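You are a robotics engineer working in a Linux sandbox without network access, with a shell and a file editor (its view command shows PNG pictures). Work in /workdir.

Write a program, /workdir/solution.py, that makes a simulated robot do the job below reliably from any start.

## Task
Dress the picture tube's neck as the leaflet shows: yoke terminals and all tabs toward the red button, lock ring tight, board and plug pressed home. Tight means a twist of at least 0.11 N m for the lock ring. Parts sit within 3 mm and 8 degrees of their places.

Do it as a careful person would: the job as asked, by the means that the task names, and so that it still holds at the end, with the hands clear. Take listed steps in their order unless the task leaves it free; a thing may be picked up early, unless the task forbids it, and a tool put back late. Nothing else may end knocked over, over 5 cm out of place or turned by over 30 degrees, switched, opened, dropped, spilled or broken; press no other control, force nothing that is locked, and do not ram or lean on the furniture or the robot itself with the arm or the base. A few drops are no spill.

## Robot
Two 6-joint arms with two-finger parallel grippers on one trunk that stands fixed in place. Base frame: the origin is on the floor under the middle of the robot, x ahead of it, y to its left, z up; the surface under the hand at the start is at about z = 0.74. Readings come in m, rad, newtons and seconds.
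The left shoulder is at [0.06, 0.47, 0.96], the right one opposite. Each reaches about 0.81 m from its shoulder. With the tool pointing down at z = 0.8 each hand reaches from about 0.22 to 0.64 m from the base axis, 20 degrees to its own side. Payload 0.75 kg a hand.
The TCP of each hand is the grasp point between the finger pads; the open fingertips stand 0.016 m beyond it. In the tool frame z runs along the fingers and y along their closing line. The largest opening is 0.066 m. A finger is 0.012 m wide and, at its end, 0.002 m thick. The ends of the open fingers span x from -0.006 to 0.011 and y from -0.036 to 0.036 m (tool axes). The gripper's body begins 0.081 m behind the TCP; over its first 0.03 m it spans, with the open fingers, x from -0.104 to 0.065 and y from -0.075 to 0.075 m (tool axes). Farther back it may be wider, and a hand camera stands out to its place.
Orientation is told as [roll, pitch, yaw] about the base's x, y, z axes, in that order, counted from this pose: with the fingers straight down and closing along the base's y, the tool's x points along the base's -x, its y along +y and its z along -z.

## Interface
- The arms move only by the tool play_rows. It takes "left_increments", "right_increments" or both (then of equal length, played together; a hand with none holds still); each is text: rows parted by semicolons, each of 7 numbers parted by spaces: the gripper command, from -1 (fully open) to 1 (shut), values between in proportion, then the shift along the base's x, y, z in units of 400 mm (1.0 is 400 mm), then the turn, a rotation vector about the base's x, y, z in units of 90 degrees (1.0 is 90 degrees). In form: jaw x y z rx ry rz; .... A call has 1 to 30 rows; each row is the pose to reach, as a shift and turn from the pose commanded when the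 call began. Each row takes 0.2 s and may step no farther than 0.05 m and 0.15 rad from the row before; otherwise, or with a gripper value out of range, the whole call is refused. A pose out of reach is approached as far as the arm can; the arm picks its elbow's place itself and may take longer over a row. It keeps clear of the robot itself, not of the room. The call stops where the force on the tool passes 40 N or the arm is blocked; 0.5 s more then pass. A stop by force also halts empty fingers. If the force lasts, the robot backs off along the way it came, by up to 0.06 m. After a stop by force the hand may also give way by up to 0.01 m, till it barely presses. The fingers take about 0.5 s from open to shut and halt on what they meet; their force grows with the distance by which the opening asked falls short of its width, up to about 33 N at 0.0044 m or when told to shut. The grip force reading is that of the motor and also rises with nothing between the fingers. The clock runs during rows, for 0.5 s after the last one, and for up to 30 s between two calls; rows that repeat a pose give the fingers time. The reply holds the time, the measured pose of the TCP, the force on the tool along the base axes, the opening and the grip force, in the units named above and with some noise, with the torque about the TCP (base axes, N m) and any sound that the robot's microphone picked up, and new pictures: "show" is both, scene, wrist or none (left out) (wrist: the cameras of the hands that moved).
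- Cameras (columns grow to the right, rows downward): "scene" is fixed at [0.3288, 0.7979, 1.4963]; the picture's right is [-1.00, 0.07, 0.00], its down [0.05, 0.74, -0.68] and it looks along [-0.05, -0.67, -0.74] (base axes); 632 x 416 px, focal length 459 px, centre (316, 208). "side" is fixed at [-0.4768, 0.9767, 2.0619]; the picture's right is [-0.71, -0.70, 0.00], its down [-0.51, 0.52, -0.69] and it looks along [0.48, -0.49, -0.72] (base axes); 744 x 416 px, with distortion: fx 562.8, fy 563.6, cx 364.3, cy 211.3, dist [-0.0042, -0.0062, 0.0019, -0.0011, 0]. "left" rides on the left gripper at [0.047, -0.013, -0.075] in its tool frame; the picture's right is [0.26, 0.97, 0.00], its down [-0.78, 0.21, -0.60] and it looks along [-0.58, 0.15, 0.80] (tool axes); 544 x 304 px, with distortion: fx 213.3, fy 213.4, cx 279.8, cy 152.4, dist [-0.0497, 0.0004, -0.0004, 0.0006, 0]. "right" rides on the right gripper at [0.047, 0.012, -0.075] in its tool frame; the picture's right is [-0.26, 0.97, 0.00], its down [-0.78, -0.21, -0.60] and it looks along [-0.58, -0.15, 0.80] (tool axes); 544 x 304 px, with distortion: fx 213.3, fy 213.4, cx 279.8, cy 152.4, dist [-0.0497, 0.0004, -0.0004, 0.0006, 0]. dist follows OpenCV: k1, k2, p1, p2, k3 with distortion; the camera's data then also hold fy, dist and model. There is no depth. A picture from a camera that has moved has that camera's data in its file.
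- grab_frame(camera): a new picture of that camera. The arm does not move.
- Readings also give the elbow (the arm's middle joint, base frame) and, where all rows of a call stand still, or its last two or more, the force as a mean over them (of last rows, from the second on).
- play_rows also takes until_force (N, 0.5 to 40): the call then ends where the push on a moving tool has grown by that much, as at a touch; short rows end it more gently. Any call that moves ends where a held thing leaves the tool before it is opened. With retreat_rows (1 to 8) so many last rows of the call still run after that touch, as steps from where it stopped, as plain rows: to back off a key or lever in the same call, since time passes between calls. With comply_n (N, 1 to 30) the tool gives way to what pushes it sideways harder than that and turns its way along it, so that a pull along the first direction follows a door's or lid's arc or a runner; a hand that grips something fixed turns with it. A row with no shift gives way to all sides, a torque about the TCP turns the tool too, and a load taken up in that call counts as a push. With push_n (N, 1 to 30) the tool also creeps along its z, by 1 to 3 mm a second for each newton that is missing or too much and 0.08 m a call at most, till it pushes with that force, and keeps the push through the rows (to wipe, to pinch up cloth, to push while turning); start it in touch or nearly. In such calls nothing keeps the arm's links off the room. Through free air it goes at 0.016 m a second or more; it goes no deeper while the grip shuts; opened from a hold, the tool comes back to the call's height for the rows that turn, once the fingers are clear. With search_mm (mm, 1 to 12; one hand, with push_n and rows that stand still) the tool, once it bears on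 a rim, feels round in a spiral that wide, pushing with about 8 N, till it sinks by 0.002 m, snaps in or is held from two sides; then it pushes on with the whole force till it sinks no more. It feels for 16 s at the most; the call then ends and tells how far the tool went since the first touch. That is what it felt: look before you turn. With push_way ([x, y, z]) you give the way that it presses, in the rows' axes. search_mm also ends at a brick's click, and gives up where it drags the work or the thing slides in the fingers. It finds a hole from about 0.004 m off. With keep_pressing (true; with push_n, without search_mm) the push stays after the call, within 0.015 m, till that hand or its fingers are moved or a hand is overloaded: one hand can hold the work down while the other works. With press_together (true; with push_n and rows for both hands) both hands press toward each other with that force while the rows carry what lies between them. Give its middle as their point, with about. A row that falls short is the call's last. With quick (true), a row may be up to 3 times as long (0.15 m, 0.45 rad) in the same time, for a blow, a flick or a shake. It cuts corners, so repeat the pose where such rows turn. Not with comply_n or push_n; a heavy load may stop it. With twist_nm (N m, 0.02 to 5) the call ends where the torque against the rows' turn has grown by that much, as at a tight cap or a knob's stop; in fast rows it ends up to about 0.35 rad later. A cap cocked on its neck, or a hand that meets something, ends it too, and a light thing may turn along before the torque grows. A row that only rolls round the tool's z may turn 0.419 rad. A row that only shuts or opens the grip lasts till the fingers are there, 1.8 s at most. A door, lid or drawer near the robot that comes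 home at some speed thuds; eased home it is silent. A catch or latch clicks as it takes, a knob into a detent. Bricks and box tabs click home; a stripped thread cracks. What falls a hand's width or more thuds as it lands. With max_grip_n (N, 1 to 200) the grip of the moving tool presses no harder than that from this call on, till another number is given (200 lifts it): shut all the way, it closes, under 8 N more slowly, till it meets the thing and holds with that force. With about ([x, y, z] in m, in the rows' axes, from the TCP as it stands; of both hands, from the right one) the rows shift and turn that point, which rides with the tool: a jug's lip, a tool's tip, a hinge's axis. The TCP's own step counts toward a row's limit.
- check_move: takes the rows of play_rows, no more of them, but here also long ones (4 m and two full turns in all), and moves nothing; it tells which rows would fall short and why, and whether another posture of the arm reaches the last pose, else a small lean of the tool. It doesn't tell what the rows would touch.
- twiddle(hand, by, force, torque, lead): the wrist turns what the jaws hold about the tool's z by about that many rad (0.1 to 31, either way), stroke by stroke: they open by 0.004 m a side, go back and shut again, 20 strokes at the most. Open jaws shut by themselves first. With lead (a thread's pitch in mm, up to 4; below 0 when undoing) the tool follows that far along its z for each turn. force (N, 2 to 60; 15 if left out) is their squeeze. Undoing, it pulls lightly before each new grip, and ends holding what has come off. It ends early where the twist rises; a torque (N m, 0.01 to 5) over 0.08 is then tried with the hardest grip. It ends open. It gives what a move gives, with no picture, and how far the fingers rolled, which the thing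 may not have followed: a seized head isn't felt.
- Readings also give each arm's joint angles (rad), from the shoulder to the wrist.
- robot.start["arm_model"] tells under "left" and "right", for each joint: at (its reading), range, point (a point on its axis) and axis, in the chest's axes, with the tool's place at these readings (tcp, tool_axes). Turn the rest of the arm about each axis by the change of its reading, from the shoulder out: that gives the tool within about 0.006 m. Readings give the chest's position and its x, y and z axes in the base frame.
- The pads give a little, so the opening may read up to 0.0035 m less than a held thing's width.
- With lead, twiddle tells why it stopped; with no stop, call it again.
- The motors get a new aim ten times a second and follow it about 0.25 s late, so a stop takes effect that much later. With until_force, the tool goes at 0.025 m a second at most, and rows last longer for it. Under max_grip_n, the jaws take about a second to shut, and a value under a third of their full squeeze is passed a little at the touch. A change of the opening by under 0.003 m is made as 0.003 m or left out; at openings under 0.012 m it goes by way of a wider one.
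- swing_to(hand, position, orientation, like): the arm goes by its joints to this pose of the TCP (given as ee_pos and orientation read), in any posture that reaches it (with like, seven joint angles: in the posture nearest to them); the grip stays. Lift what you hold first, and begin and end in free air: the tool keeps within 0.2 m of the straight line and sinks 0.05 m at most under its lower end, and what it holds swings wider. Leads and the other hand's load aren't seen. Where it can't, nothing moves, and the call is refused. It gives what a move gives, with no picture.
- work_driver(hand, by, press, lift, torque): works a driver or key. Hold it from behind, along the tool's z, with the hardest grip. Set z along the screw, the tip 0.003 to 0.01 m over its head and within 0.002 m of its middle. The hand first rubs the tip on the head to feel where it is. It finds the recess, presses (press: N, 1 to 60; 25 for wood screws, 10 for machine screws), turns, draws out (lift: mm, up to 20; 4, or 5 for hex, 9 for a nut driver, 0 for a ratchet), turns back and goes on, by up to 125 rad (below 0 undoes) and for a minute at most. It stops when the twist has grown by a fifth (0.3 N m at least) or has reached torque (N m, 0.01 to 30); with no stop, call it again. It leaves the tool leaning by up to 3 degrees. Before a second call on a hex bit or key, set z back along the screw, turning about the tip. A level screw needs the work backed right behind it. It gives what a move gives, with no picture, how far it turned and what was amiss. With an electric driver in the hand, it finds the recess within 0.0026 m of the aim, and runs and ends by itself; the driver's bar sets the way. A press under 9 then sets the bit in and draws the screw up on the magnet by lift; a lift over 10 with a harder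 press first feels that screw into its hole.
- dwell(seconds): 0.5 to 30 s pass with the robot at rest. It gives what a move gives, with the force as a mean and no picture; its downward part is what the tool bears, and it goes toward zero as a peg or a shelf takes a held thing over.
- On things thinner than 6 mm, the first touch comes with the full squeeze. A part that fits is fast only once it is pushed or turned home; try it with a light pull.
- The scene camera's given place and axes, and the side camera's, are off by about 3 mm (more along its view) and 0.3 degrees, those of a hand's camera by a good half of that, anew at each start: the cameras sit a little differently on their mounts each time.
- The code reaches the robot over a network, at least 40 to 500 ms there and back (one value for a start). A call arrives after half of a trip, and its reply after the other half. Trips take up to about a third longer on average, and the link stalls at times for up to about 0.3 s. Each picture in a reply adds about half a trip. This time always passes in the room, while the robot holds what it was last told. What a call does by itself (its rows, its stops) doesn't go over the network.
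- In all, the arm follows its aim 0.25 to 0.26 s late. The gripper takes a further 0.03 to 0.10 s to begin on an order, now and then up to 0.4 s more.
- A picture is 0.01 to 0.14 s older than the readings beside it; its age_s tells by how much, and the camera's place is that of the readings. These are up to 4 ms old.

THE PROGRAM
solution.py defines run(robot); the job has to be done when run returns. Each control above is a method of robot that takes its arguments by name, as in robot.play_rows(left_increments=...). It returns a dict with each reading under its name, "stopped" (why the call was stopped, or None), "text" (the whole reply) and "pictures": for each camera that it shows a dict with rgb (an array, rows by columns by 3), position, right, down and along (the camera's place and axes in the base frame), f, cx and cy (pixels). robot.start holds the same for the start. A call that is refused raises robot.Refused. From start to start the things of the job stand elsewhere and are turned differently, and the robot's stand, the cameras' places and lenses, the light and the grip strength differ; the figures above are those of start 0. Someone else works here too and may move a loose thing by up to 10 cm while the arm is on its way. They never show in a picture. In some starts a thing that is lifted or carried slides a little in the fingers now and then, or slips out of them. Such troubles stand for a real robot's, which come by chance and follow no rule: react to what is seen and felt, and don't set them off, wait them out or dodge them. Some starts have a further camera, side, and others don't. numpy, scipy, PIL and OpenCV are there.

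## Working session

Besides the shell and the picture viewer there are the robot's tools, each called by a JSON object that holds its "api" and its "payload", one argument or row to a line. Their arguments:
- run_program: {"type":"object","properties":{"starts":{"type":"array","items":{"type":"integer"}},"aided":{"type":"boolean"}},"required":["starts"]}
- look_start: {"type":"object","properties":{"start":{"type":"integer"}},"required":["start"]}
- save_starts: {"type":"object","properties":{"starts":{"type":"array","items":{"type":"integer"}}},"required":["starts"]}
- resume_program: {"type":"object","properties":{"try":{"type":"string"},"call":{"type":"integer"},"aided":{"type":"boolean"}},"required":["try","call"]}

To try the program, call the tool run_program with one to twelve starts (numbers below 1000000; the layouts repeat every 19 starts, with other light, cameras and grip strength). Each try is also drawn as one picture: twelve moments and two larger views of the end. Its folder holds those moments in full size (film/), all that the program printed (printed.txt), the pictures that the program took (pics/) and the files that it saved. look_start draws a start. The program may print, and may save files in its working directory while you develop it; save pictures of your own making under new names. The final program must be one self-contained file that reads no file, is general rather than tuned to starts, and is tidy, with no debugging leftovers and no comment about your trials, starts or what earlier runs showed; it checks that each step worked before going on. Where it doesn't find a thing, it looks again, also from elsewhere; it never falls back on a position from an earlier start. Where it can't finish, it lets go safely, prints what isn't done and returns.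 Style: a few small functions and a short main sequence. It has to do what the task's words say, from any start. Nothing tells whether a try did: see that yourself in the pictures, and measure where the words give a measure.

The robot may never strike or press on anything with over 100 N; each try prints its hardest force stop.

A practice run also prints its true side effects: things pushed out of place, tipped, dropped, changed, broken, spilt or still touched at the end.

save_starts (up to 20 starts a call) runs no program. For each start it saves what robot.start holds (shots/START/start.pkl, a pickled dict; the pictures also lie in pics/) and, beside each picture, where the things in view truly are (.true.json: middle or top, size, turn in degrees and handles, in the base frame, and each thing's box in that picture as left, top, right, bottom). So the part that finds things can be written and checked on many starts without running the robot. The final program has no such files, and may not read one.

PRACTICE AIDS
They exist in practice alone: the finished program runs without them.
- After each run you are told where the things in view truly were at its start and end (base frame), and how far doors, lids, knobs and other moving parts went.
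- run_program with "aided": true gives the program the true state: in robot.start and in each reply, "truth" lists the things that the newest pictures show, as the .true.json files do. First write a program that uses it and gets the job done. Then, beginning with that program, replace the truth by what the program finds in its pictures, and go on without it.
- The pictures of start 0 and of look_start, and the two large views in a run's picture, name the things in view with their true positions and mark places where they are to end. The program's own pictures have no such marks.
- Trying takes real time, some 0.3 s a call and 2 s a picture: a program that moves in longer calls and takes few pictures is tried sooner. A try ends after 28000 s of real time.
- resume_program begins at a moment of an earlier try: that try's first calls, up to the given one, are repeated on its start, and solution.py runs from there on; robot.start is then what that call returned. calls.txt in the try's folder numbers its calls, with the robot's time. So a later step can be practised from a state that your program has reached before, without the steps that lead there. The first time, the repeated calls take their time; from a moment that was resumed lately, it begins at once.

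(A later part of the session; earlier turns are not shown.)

```bash
cd /workdir; ls; wc -l src/*.py
```

```text
__pycache__
dev
old
pics
runs
shots
solution.py
src
start0
tools
v
   124 src/10_geom.py
   172 src/15_shapes.py
   245 src/20_arm.py
   240 src/30_vision.py
   106 src/40_map.py
   230 src/50_bench.py
   218 src/55_ways.py
   318 src/60_hold.py
   177 src/65_seat.py
   198 src/70_finish.py
  2028 total
```

```bash
cd /workdir; cat src/10_geom.py src/15_shapes.py src/20_arm.py
```

```text
import contextlib
import functools
import itertools
from dataclasses import dataclass, field

import cv2
import numpy as np
from scipy import ndimage
from scipy.spatial import ConvexHull
from scipy.spatial.transform import Rotation

MM = 0.001
DEG = np.pi / 180
X, Y, Z = np.eye(3)
SKEW = np.array([np.cross(np.eye(3), axis).ravel() for axis in (X, Y, Z)])
inverse = np.linalg.inv


class Trouble(Exception):
    """A step did not work out."""


class Lost(Exception):
    """A thing is not to be found, so the job cannot go on."""


class BadGrip(Trouble):
    """The held part has to be laid down and taken anew."""


# ---------------------------------------------------------------- geometry
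# Poses are 4 x 4 matrices. Most helpers also take whole stacks of their arguments.

def length(vector):
    return np.sqrt(np.square(vector).sum(-1))


def unit(vector):
    return vector / (length(vector)[..., None] + 1e-12)


def wrap(angle, period=2 * np.pi):
    return (angle + period / 2) % period - period / 2


def ramp(value, zero, one):
    return np.clip((value - zero) / (one - zero), 0, 1)


def rot(vector):
    """Rotation matrix of a rotation vector."""
    vector = np.asarray(vector, float)
    angle = length(vector)[..., None, None] + 1e-12
    skew = (vector @ SKEW).reshape(*vector.shape, 3) / angle
    return np.eye(3) + np.sin(angle) * skew + (1 - np.cos(angle)) * skew @ skew


def turn(axis, angle):
    return rot(np.multiply.outer(angle, axis))


def frame(origin=(0, 0, 0), axes=np.eye(3)):
    pose = np.zeros(np.broadcast_shapes(np.shape(origin)[:-1], np.shape(axes)[:-2]) + (4, 4))
    pose[..., :3, :3], pose[..., :3, 3], pose[..., 3, 3] = axes, origin, 1
    return pose


def spot(pose):
    return pose[..., :3, 3]


def upright(origin, yaw=0.0):
    return frame(origin, turn(Z, yaw))


def apply(pose, points):
    return points @ np.swapaxes(pose[..., :3, :3], -1, -2) + spot(pose)[..., None, :]


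def shifted(pose, shift):
    return frame(spot(pose) + shift, pose[..., :3, :3])


def nudge(change):
    """The pose given by six numbers: a shift and a rotation vector."""
    return frame(change[..., :3], rot(change[..., 3:6]))


def offset(a, b):
    """The six numbers that lead from pose a to pose b, in a's axes."""
    step = inverse(a) @ b
    turned = Rotation.from_matrix(step[..., :3, :3].reshape(-1, 3, 3)).as_rotvec()
    return np.concatenate([spot(step), turned.reshape(spot(step).shape)], -1)


def gap(a, b):
    """Distance and angle between two poses."""
    step = offset(a, b)
    return length(step[..., :3]), length(step[..., 3:])


def heading(pose):
    return np.arctan2(pose[..., 1, 0], pose[..., 0, 0])


def angle_between(a, b):
    return np.arccos(np.clip((a * b).sum(-1), -1, 1))


def slant(pose):
    """Angle between a pose's z axis and the vertical."""
    return angle_between(pose[..., :3, 2], Z)


def hand_axes(yaw, lean=0.0):
    """Tool axes with the fingers down, then leant so that they point along the yaw."""
    return turn(Z, yaw) @ turn(Y, np.pi - lean)


def linearise(function, count):
    """Value and derivatives at zero of a function of count numbers."""
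    values = function(np.eye(count + 1, count, -1) * 1e-5)
    return values[0], np.moveaxis(values[1:] - values[0], 0, -1) / 1e-5


# ---------------------------------------------------------------- shapes (sizes in millimetres)

class Pipe:
    """An upright cylinder, hollow if it has a bore. Edges are measured only where their rounding is given."""

    def __init__(self, colour, radius, bore, heights, rounding=None):
        self.colour, self.rounding = colour, rounding
        self.radius, self.bore = radius * MM, bore * MM
        self.low, self.high = np.array(heights) * MM
        self.points = np.concatenate([self.circle(self.radius, z, 6 * MM)
                                      for z in np.linspace(self.low, self.high, 2 + int((self.high - self.low) / 0.015))])

    @staticmethod
    def circle(radius, z, spacing):
        angles = np.linspace(0, 2 * np.pi, int(2 * np.pi * radius / spacing) + 4, endpoint=False)
        return np.column_stack([radius * np.cos(angles), radius * np.sin(angles), np.full(len(angles), z)])

    @staticmethod
    def within(radius, origin, rays):
        a, b = np.square(rays[:, :2]).sum(1) + 1e-12, rays[:, :2] @ origin[:2]
        square = b * b - a * (origin[:2] @ origin[:2] - radius ** 2)
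        root = np.where(square > 0, np.sqrt(abs(square)), -np.inf)
        return (-b - root) / a, (-b + root) / a

    def hit(self, origin, rays):
        """How far along each ray the solid begins."""
        ends = np.array([[self.low - origin[2]], [self.high - origin[2]]]) / (rays[:, 2] + 1e-12)
        enter, leave = self.within(self.radius, origin, rays)
        near, far = np.maximum(ends.min(0), enter), np.minimum(ends.max(0), leave)
        if self.bore:
            enter, leave = self.within(self.bore, origin, rays)
            near = np.where((enter < near) & (near < leave), leave, near)
        return np.where((0 < near) & (near < far), near, np.inf)

    def distance(self, points):
        r = length(points[:, :2])
        across = np.maximum(r - self.radius, self.bore - r if self.bore else -1)
        along = np.maximum(self.low - points[:, 2], points[:, 2] - self.high)
        return np.where((across > 0) & (along > 0), np.hypot(across, along), np.maximum(across, along))

    def edges(self, eye, spacing):
        """Points on the rims and on the outline as seen from eye, each with the edge's direction."""
        for radius, z in itertools.product({self.radius, self.bore} - {0}, (self.low, self.high)):
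            points = self.circle(radius, z, spacing)
            yield points, unit(np.cross(Z, points))
        if length(eye[:2]) > self.radius:
            heights = np.arange(self.low + spacing, self.high - spacing, spacing)
            for side in (-1, 1):
                angle = np.arctan2(eye[1], eye[0]) + side * np.arccos(self.radius / length(eye[:2]))
                yield turn(Z, angle)[:, 0] * self.radius + np.outer(heights, Z), np.tile(Z, (len(heights), 1))


class Block:
    """A box, or a tapered one if its far end has other sides."""

    def __init__(self, colour, xs, ys, heights, rounding=None, far=None, spacing=12):
        self.colour, self.rounding = colour, rounding
        self.low, self.high = np.array(sorted(heights)) * MM
        ends = zip(((xs, ys), far or (xs, ys)), heights)
        self.corners = np.array([[[(x, y, z) for y in end[1]] for x in end[0]] for end, z in ends]) * MM
        self.planes = np.unique(ConvexHull(self.corners.reshape(-1, 3)).equations.round(9), axis=0)
        points = self.corners
        for axis in range(3):
            count = min(2 + int(length(np.diff(self.corners, axis=axis)).max() / MM / spacing), 12)
            points = np.linspace(points.take(0, axis), points.take(1, axis), count, axis=axis)
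        points = points.reshape(-1, 3)
        self.points = points[self.distance(points) > -0.1 * MM]

    def hit(self, origin, rays):
        """How far along each ray the solid begins."""
        rate = self.planes[:, :3] @ rays.T + 1e-12
        crossing = -(self.planes @ np.append(origin, 1))[:, None] / rate
        near, far = np.where(rate < 0, crossing, 0).max(0), np.where(rate > 0, crossing, np.inf).min(0)
        return np.where((0 < near) & (near < far), near, np.inf)

    def distance(self, points):
        return (self.planes[:, :3] @ points.T + self.planes[:, 3:]).max(0)

    def edges(self, eye, spacing):
        """Points on the edges, each with the edge's direction."""
        for axis in range(3):
            for a, b in zip(*(self.corners.take(end, axis).reshape(4, 3) for end in (0, 1))):
                points = np.linspace(a, b, 2 + int(length(b - a) / spacing))[1:-1]
                yield points, np.tile(unit(b - a), (len(points), 1))


class Shape:
    """Solids that belong together. The origin is under the middle; tabs and terminals point along x."""

    def __init__(self, *solids, period=2 * np.pi, level=None):
        self.solids, self.period = solids, period
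        self.points = np.concatenate([solid.points for solid in solids])
        self.height = self.points[:, 2].max()
        self.level = self.height if level is None else level * MM
        self.size = length(self.points).max()
        self.radius = length(self.points[:, :2]).max()
        self.colours = sorted({solid.colour for solid in solids} - {"any", "shade"})

    def distance(self, pose, points):
        local = apply(inverse(pose), points)
        return np.min([solid.distance(local) for solid in self.solids], axis=0)


def cast(rays, placed):
    """Depth and colour of what rays from the origin meet first among (shape, pose) pairs."""
    depth, colour = np.full(len(rays), np.inf), np.full(len(rays), "any", "U8")
    for shape, pose in placed:
        origin, local = spot(inverse(pose)), rays @ pose[:3, :3]
        for solid in shape.solids:
            hit = solid.hit(origin, local)
            nearer = hit < depth
            depth[nearer], colour[nearer] = hit[nearer], solid.colour
    return depth, colour


def plus_minus(*halves):
    return [(-half, half) for half in halves]


def magnet(colour):
    return Shape(Pipe(colour, 23, 15.3, (0, 4), 1.6), Block(colour, (21, 33), (-5, 5), (0.5, 3.1), 1.2))


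@functools.cache
def finger_pair(opening, margin):
    inner = opening / 2 - margin
    return Shape(*(Block("any", (-2 - margin, 8 + margin), (side * inner, side * (inner + 2 + 2 * margin)),
                         (16 + margin, -56), far=((-33 - margin, 34 + margin), (side * (inner + 5), side * (inner + 29))),
                         spacing=7) for side in (-1, 1)))


def fingers(opening, margin=0):
    """The fingers in the tool frame."""
    return finger_pair(round(opening / MM), margin)


ROUND = 0.0
SHAPES = {
    "cushion": Shape(Pipe("black", 28, 19.3, (0, 6), 3), period=ROUND),
    "yoke": Shape(Pipe("cream", 15.1, 13, (38, 86), 4), Pipe("cream", 13.5, 11.6, (38, 86), 0),
                  Pipe("shade", 12, 0, (38, 72)), Pipe("cream", 23.1, 0, (33.5, 37.8), 1),
                  Block("cream", (22.2, 32.9), (-10.7, 10.7), (11.3, 29.8), 0.5), Pipe("copper", 29.1, 0, (0, 10), 1),
                  Pipe("copper", 25.5, 0, (0, 21)), Pipe("any", 21.5, 0, (21, 34)), level=45),
    "red ring": magnet("red"), "blue ring": magnet("blue"), "yellow ring": magnet("yellow"),
    "spacer": Shape(Pipe("grey", 21.2, 15.5, (0, 3), 1.4), period=ROUND),
    "lock ring": Shape(Pipe("white", 21, 15.2, (10.5, 12), 1.4), Pipe("any", 21, 15.2, (0, 10.5)), period=ROUND),
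    "board": Shape(Block("green", *plus_minus(23, 23), (13, 14.8), 0.5),
                   Block("dark", *plus_minus(6, 10), (14.8, 24.7), 1.5),
                   Block("any", *plus_minus(8, 10), (0, 13)), period=np.pi, level=15),
    "plug": Shape(Block("orange", *plus_minus(6, 10), (0, 16), 1.2),
                  *(Block("brass", (-1.2, 1.2), (y - 1.2, y + 1.2), (-7.5, 0), 1.2) for y in (-5, 5)),
                  period=np.pi, level=8),
    "holder": Shape(Block("wood", *plus_minus(11, 15), (0, 10), 1), period=np.pi),
    "tube": Shape(Block("wood", *plus_minus(76, 92), (2, 8), 4), Block("felt", *plus_minus(71, 87), (0, 9)),
                  Block("slate", *plus_minus(52, 68), (8, 28), far=plus_minus(65, 82)),
                  Block("slate", *plus_minus(65, 82), (28, 68), far=plus_minus(28, 28)),
                  Block("red", (40, 53), (-7, 7), (50, 59)),
                  Pipe("glass", 30, 0, (68.5, 69.7), 0), Pipe("glass", 15, 0, (69.7, 80)),
                  Pipe("glass", 11.5, 0, (69.7, 174), 5), Block("dark", *plus_minus(4.9, 7.1), (174, 185), 2), level=10),
}
# In the shadow of the hand the lock ring's top is no lighter than its sides.
HELD_SHAPES = {**SHAPES, "lock ring": Shape(Pipe("pale", 21.3, 15.3, (0, 12), 1.4), period=ROUND)}
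SOLDER_PADS = np.array([(x, y, 14.8) for x, y in
                        ((-18, 14.5), (20, 8), (-13, 9.5), (-17, -8.5), (-14.5, 17.5), (21, -10.5))]) * MM
REST = Shape(Block("any", *plus_minus(29, 6.5), (-8, 0)))
PLATFORM = Shape(Block("any", (-300, 195), (-800, 800), (700, 835), spacing=999))
LEAFLET = Shape(Block("any", (128, 335), (-215, 215), (0, 270), far=((320, 335), (-215, 215)), spacing=999))
JOB_BOARD = Shape(Block("any", (-200, 330), (-360, 360), (-20, 0), spacing=999))
HAND = Shape(Block("any", (-26, 26), (-79, 79), (-96, -74)), Block("any", (37, 58), (-22, 22), (-88, -66)),
             Block("any", (-42, 24), (-36, 36), (-135, -82)), Block("any", (-116, -42), (-36, 36), (-138, -94)),
             Pipe("any", 44, 0, (-230, -135)))

# ---------------------------------------------------------------- the arms

JOINTS = [0, 1, 3, 4, 5, 6]
OPEN = 0.066
FINGERTIP = np.array([3, 0, 16]) * MM
# Spread of the reading errors: joint zeros, sag of three joints, base shift, camera mount.
ERROR_SPREAD = np.array([12, 15, 15, 40, 50, 40, 8, 6, 3, 12, 12, 12, 1.5, 1.5, 1.5, 3, 3, 3]) * MM
# Torque (N m) on each joint from the upper arm, the forearm and the hand when they stick out level.
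GRAVITY = np.array([[0, 6.9, 0, 0, 0, 0], [0, 4.1, 4.1, 0, 0, 0], [0, 0.8, 0.8, 0, 0.8, 0]])
COMPLIANCE = 0.0027  # rad for each N m
FRICTION = np.array([4, 2, 2, 2.3, 2.5, 6.5]) * MM
NEGLIGIBLE = np.array([0.8, 0.8, 1, 1.5, 1.5, 4]) * MM


def camera_pose(picture):
    axes = np.column_stack([picture["right"], picture["down"], picture["along"]])
    return frame(picture["position"], Rotation.from_matrix(axes).as_matrix())


class Kinematics:
    """Where one arm is at given joint readings, allowing for the errors of those readings."""

    def __init__(self, start, name):
        model = start["arm_model"][name]
        points = np.array(model["point"])[JOINTS]
        upper = points[2] - points[1]
        self.name, self.side = name, np.sign(model["axis"][0][2])
        self.shoulder = points[1] + start["chest position"]
        self.upper, self.fore, self.hand = length(np.array([upper, points[4] - points[2], model["tcp"] - points[4]]))
        self.crank = np.arctan2(upper @ turn(Z, self.side * model["at"][0])[:, 0], upper[2]) - model["at"][1]
        self.limits = np.array(model["range"])[JOINTS].T
        self.errors = np.zeros(len(ERROR_SPREAD))
        tool = self.forward(np.array(start[name + "_joint angles"])[JOINTS])
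        self.mount = inverse(tool) @ camera_pose(start["pictures"][name])

    def links(self, q):
        """Elbow, wrist and tool axes at joint angles q."""
        q = np.moveaxis(q, -1, 0)
        swivel = turn(Z, self.side * q[0])
        elbow = self.shoulder + self.upper * (swivel @ turn(Y, q[1] + self.crank))[..., 2]
        forearm = swivel @ turn(Y, q[1] + q[2])
        axes = forearm @ turn(Z, self.side * q[3]) @ turn(Y, q[4]) @ turn(Z, self.side * q[5])
        return elbow, elbow + self.fore * forearm[..., 2], axes

    def forward(self, q):
        _, wrist, axes = self.links(q)
        return frame(wrist + self.hand * axes[..., 2], axes)

    def backward(self, pose, roll):
        """Joint angles for a tool pose, with the elbow up and the forearm's roll nearest to the given one."""
        w = np.moveaxis(spot(pose) - self.hand * pose[..., :3, 2] - self.shoulder, -1, 0)
        cosine = (np.square(w).sum(0) - self.upper ** 2 - self.fore ** 2) / (2 * self.upper * self.fore)
        bend, bearing = np.arccos(np.clip(cosine, -1, 1)), np.arctan2(w[1], w[0])
        rise = np.arctan2(np.hypot(w[0], w[1]), w[2]) - np.arctan2(self.fore * np.sin(bend), self.upper + self.fore * cosine)
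        m = turn(Y, -rise - bend) @ turn(Z, -bearing) @ pose[..., :3, :3]
        flip = np.where(np.cos(self.side * np.arctan2(m[..., 1, 2], m[..., 0, 2]) - roll) < 0, -1, 1)
        return np.stack([self.side * bearing, rise - self.crank, bend + self.crank,
                         self.side * np.arctan2(flip * m[..., 1, 2], flip * m[..., 0, 2]),
                         flip * np.arccos(np.clip(m[..., 2, 2], -1, 1)),
                         self.side * np.arctan2(flip * m[..., 2, 1], -flip * m[..., 2, 0])], -1)

    def levers(self, q):
        """How far the upper arm, the forearm and the hand stick out, as shares of their lengths."""
        return np.sin(q @ np.array([[0, 0, 0], [1, 1, 1], [0, 1, 1], [0, 0, 0], [0, 0, 1], [0, 0, 0]]) + self.crank * X)

    def offsets(self, q, errors):
        return errors[..., :6] + (errors[..., 6:9] * self.levers(q)) @ np.eye(6)[[1, 2, 4]]

    def tool_at(self, q, errors=None):
        """Where the tool truly is when the joints read q."""
        errors = self.errors if errors is None else errors
        return shifted(self.forward(q + self.offsets(q, errors)), errors[..., 9:12])

    def camera_at(self, q, errors=None):
        errors = self.errors if errors is None else errors
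        return self.tool_at(q, errors) @ self.mount @ nudge(errors[..., 12:])

    def joints_for(self, pose, roll=0.0):
        """The readings at which the tool is truly at the pose."""
        q = self.backward(shifted(pose, -self.errors[9:12]), roll)
        return q - self.offsets(q - self.errors[:6], self.errors)

    def room(self, q):
        """How far (rad) joint angles are from their limits and from a stretched or folded elbow."""
        limits = np.minimum(q - self.limits[0], self.limits[1] - q).min(-1)
        return np.minimum(limits, np.minimum((q[..., 2] - self.crank - 0.16) / 2, 2.85 - q[..., 2]))


class Arm(Kinematics):
    """One arm in motion. It aims past its goal by the sag and the friction of its joints, and learns both."""

    def __init__(self, robot, name):
        super().__init__(robot.start, name)
        self.robot, self.jaw, self.snapped = robot, -1.0, False
        self.read(robot.start)
        self.aim, self.looks, self.tints = self.q, [], []
        self.lag, self.friction = np.zeros(6), FRICTION.copy()
        self.held, self.grip = None, frame()

    @property
    def pose(self):
        return self.tool_at(self.q)

    @property
    def eye(self):
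        """The camera's pose in the tool frame."""
        return self.mount @ nudge(self.errors[12:])

    def read(self, reply):
        self.reply = reply
        self.q = np.array(reply[self.name + "_joint angles"])[JOINTS]
        self.width = reply[self.name + "_gripper_width"]
        self.snapped |= any(word in (reply.get("heard") or "") for word in ("snap", "click"))
        return not reply["stopped"]

    def aims(self, q, way):
        """What to command so that joints which move this way (1, -1, or 0 at rest) come to q."""
        load = self.levers(q) @ GRAVITY
        return q + self.lag - COMPLIANCE * load + way * (self.friction + COMPLIANCE / 2 * abs(load))

    def pressing(self, q, newtons):
        """What to command so that the fingertips at q press straight down on what is under them."""
        levers = -linearise(lambda step: spot(self.forward(q + step) @ frame(FINGERTIP * Z))[:, 2], 6)[1]
        return self.aims(q, np.clip(levers / 0.05, -1, 1)) + COMPLIANCE * newtons * levers

    def play(self, aims, **options):
        start, poses = self.forward(self.aim), self.forward(np.array(aims))
        turns = Rotation.from_matrix(poses[:, :3, :3] @ start[:3, :3].T).as_rotvec()
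        rows = np.column_stack([np.full(len(poses), self.jaw), (spot(poses) - spot(start)) / 0.4, turns / (np.pi / 2)])
        text = ";".join(" ".join(f"{value:.6f}" for value in row) for row in rows)
        try:
            done = self.read(self.robot.play_rows(**{self.name + "_increments": text}, **options))
        except self.robot.Refused as refusal:
            raise Trouble(f"a move of the {self.name} arm was refused: {refusal}") from None
        self.aim = aims[-1] if done else self.aims(self.q, 0)
        return done

    def swing(self, q):
        """Go by the joints, through free air. Rows can do that too, but not by way of a straight wrist."""
        aim = self.aims(q, np.sign(q - self.q) * (abs(q - self.q) > 0.02))
        pose = self.forward(aim)
        angles = Rotation.from_matrix(pose[:3, :3] @ hand_axes(0).T).as_euler("xyz")
        try:
            reply = self.robot.swing_to(hand=self.name, position=spot(pose).tolist(), orientation=angles.tolist(),
                                        like=np.insert(aim, 2, 0).tolist())
        except self.robot.Refused:
            path = np.linspace(self.q, q, 3 + int(abs(q - self.q).sum() / 0.07))[1:]
            straight = np.flatnonzero(abs(path[:, 4]) < 0.2)
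            if not len(straight) and q[4] * self.q[4] > 0:
                return all(self.follow(part) for part in np.array_split(path, 1 + len(path) // 26))
            stops = [path[i] for i in (straight[0] - 1, straight[-1] + 1) if 0 < i < len(path) - 1] if len(straight) else []
            if not stops:
                raise Trouble(f"the {self.name} arm cannot swing on from here") from None
            return all(self.swing(stop) for stop in stops + [q])
        self.aim = aim
        return self.read(reply)

    def near(self, goal):
        """The joint readings for a pose close by."""
        return self.q + wrap(self.joints_for(goal, self.q[3]) - self.q)

    def line(self, goal, step):
        """Joint readings along the straight way to a pose."""
        change = offset(self.pose, goal)
        count = min(int(max(length(change[:3]) / step, length(change[3:]) / 0.05)) + 1, 26)
        path = self.joints_for(self.pose @ nudge(np.linspace(change / count, change, count)), self.q[3])
        path += np.round((self.q - path[0]) / (2 * np.pi)) * 2 * np.pi
        if self.room(path).min() < -0.04 or abs(np.diff(path, axis=0, prepend=[self.q])).max() > 0.5:
            raise Trouble(f"the {self.name} arm cannot go straight on from here")
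        return path

    def go(self, goal, step=10 * MM, **options):
        """Go straight to a pose."""
        return self.follow(self.line(goal, step), **options)

    def follow(self, path, free=True, **options):
        """Go by way of these joint readings. In free air the joints are then eased, so that they do not creep on."""
        last, way, aims = self.q, np.zeros(6), []
        for q in path:
            moved = abs(q - last) > NEGLIGIBLE
            way, last = np.where(moved, np.sign(q - last), way), np.where(moved, q, last)
            aims.append(self.aims(last, way))
        if not self.play(aims + aims[-1:] * 2 + [self.aims(last, 0)] * free, **options):
            return False
        if free:
            short = np.clip(last - self.q, -12 * MM, 12 * MM) * abs(way)
            self.lag += 0.5 * short
            self.friction = np.clip(self.friction + 0.15 * short * way, FRICTION - 2 * MM, FRICTION + 5 * MM)
        return True

    def settle(self, goal, within=0.7 * MM):
        """Go to a pose and correct till the readings agree with it, but do not push against what is in the way."""
        learnt, stalls = (self.lag.copy(), self.friction), 0
        for attempt in range(8):
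            before, (distance, angle) = self.pose, gap(self.pose, goal)
            if max(distance, angle * 0.06) < within * (1 + attempt / 8):
                return
            stalls += 2 * (not self.go(goal)) + (distance > 3 * MM and gap(before, self.pose)[0] < 0.25 * distance)
            if stalls > 1:
                break
        if stalls > 1 or gap(self.pose, goal)[0] > within + 3 * MM:
            self.lag, self.friction = learnt
            raise Trouble(f"the {self.name} arm does not get to its place")

    def wiggle(self, goal, radius):
        """Creep straight to a pose while the wrist goes round in small circles, so that a tight fit finds its way in."""
        for path in np.split(np.linspace(self.q, self.near(goal), 48), 2):
            phase = np.arange(24) * np.pi / 3
            size = radius / self.hand * np.minimum(np.minimum(np.arange(1, 25), np.arange(23, -1, -1)) / 2, 1)
            path[:, 3] += size * np.sin(phase) / np.sin(path[:, 4])
            path[:, 4] += size * np.cos(phase)
            self.follow(path)

    def roll(self, angle):
        """Turn the last joint to this angle."""
        path = np.linspace(self.q, np.append(self.q[:5], angle), 2 + int(abs(angle - self.q[5]) / 0.13))[1:]
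        for part in np.array_split(path, 1 + len(path) // 23):
            self.follow(part)

    def open_to(self, opening, newtons=200):
        self.jaw = float(np.clip(1 - 2 * opening / OPEN, -1, 1))
        self.play([self.aim] * 3, max_grip_n=newtons)

    def refine(self, given):
        """Sharpen the joint readings with a camera pose, which is free of their steps but has a bias of its own."""
        def tools(bias):
            true = frame(spot(cameras) + bias[:, None, :3], rot(bias[:, None, 3:6]) @ cameras[:, :3, :3])
            return true @ inverse(self.mount @ nudge(bias[:, None, 6:]))

        self.looks.append((self.forward(self.q), given))
        read, cameras = np.array(self.looks).swapaxes(0, 1)
        errors, slopes = linearise(lambda bias: offset(read, tools(bias)) * [5, 5, 5, 1, 1, 1], 12)
        bias = -np.linalg.lstsq(np.vstack([slopes.reshape(-1, 12), 0.7 * np.eye(6, 12)]),
                                np.append(errors, np.zeros(6)), rcond=None)[0]
        self.q = self.q + wrap(self.backward(tools(bias[None])[0, -1], self.q[3]) - self.q)
        self.mount = self.mount @ nudge(bias[6:])

    def look(self):
        """A new picture from the hand's camera, with the fingers marked as hiding what is behind them."""
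        picture = self.robot.grab_frame(camera=self.name)["pictures"][self.name]
        self.refine(camera_pose(picture))
        view = View(picture, self)
        view.hide(fingers(self.width, 2), inverse(self.eye))
        return view
```

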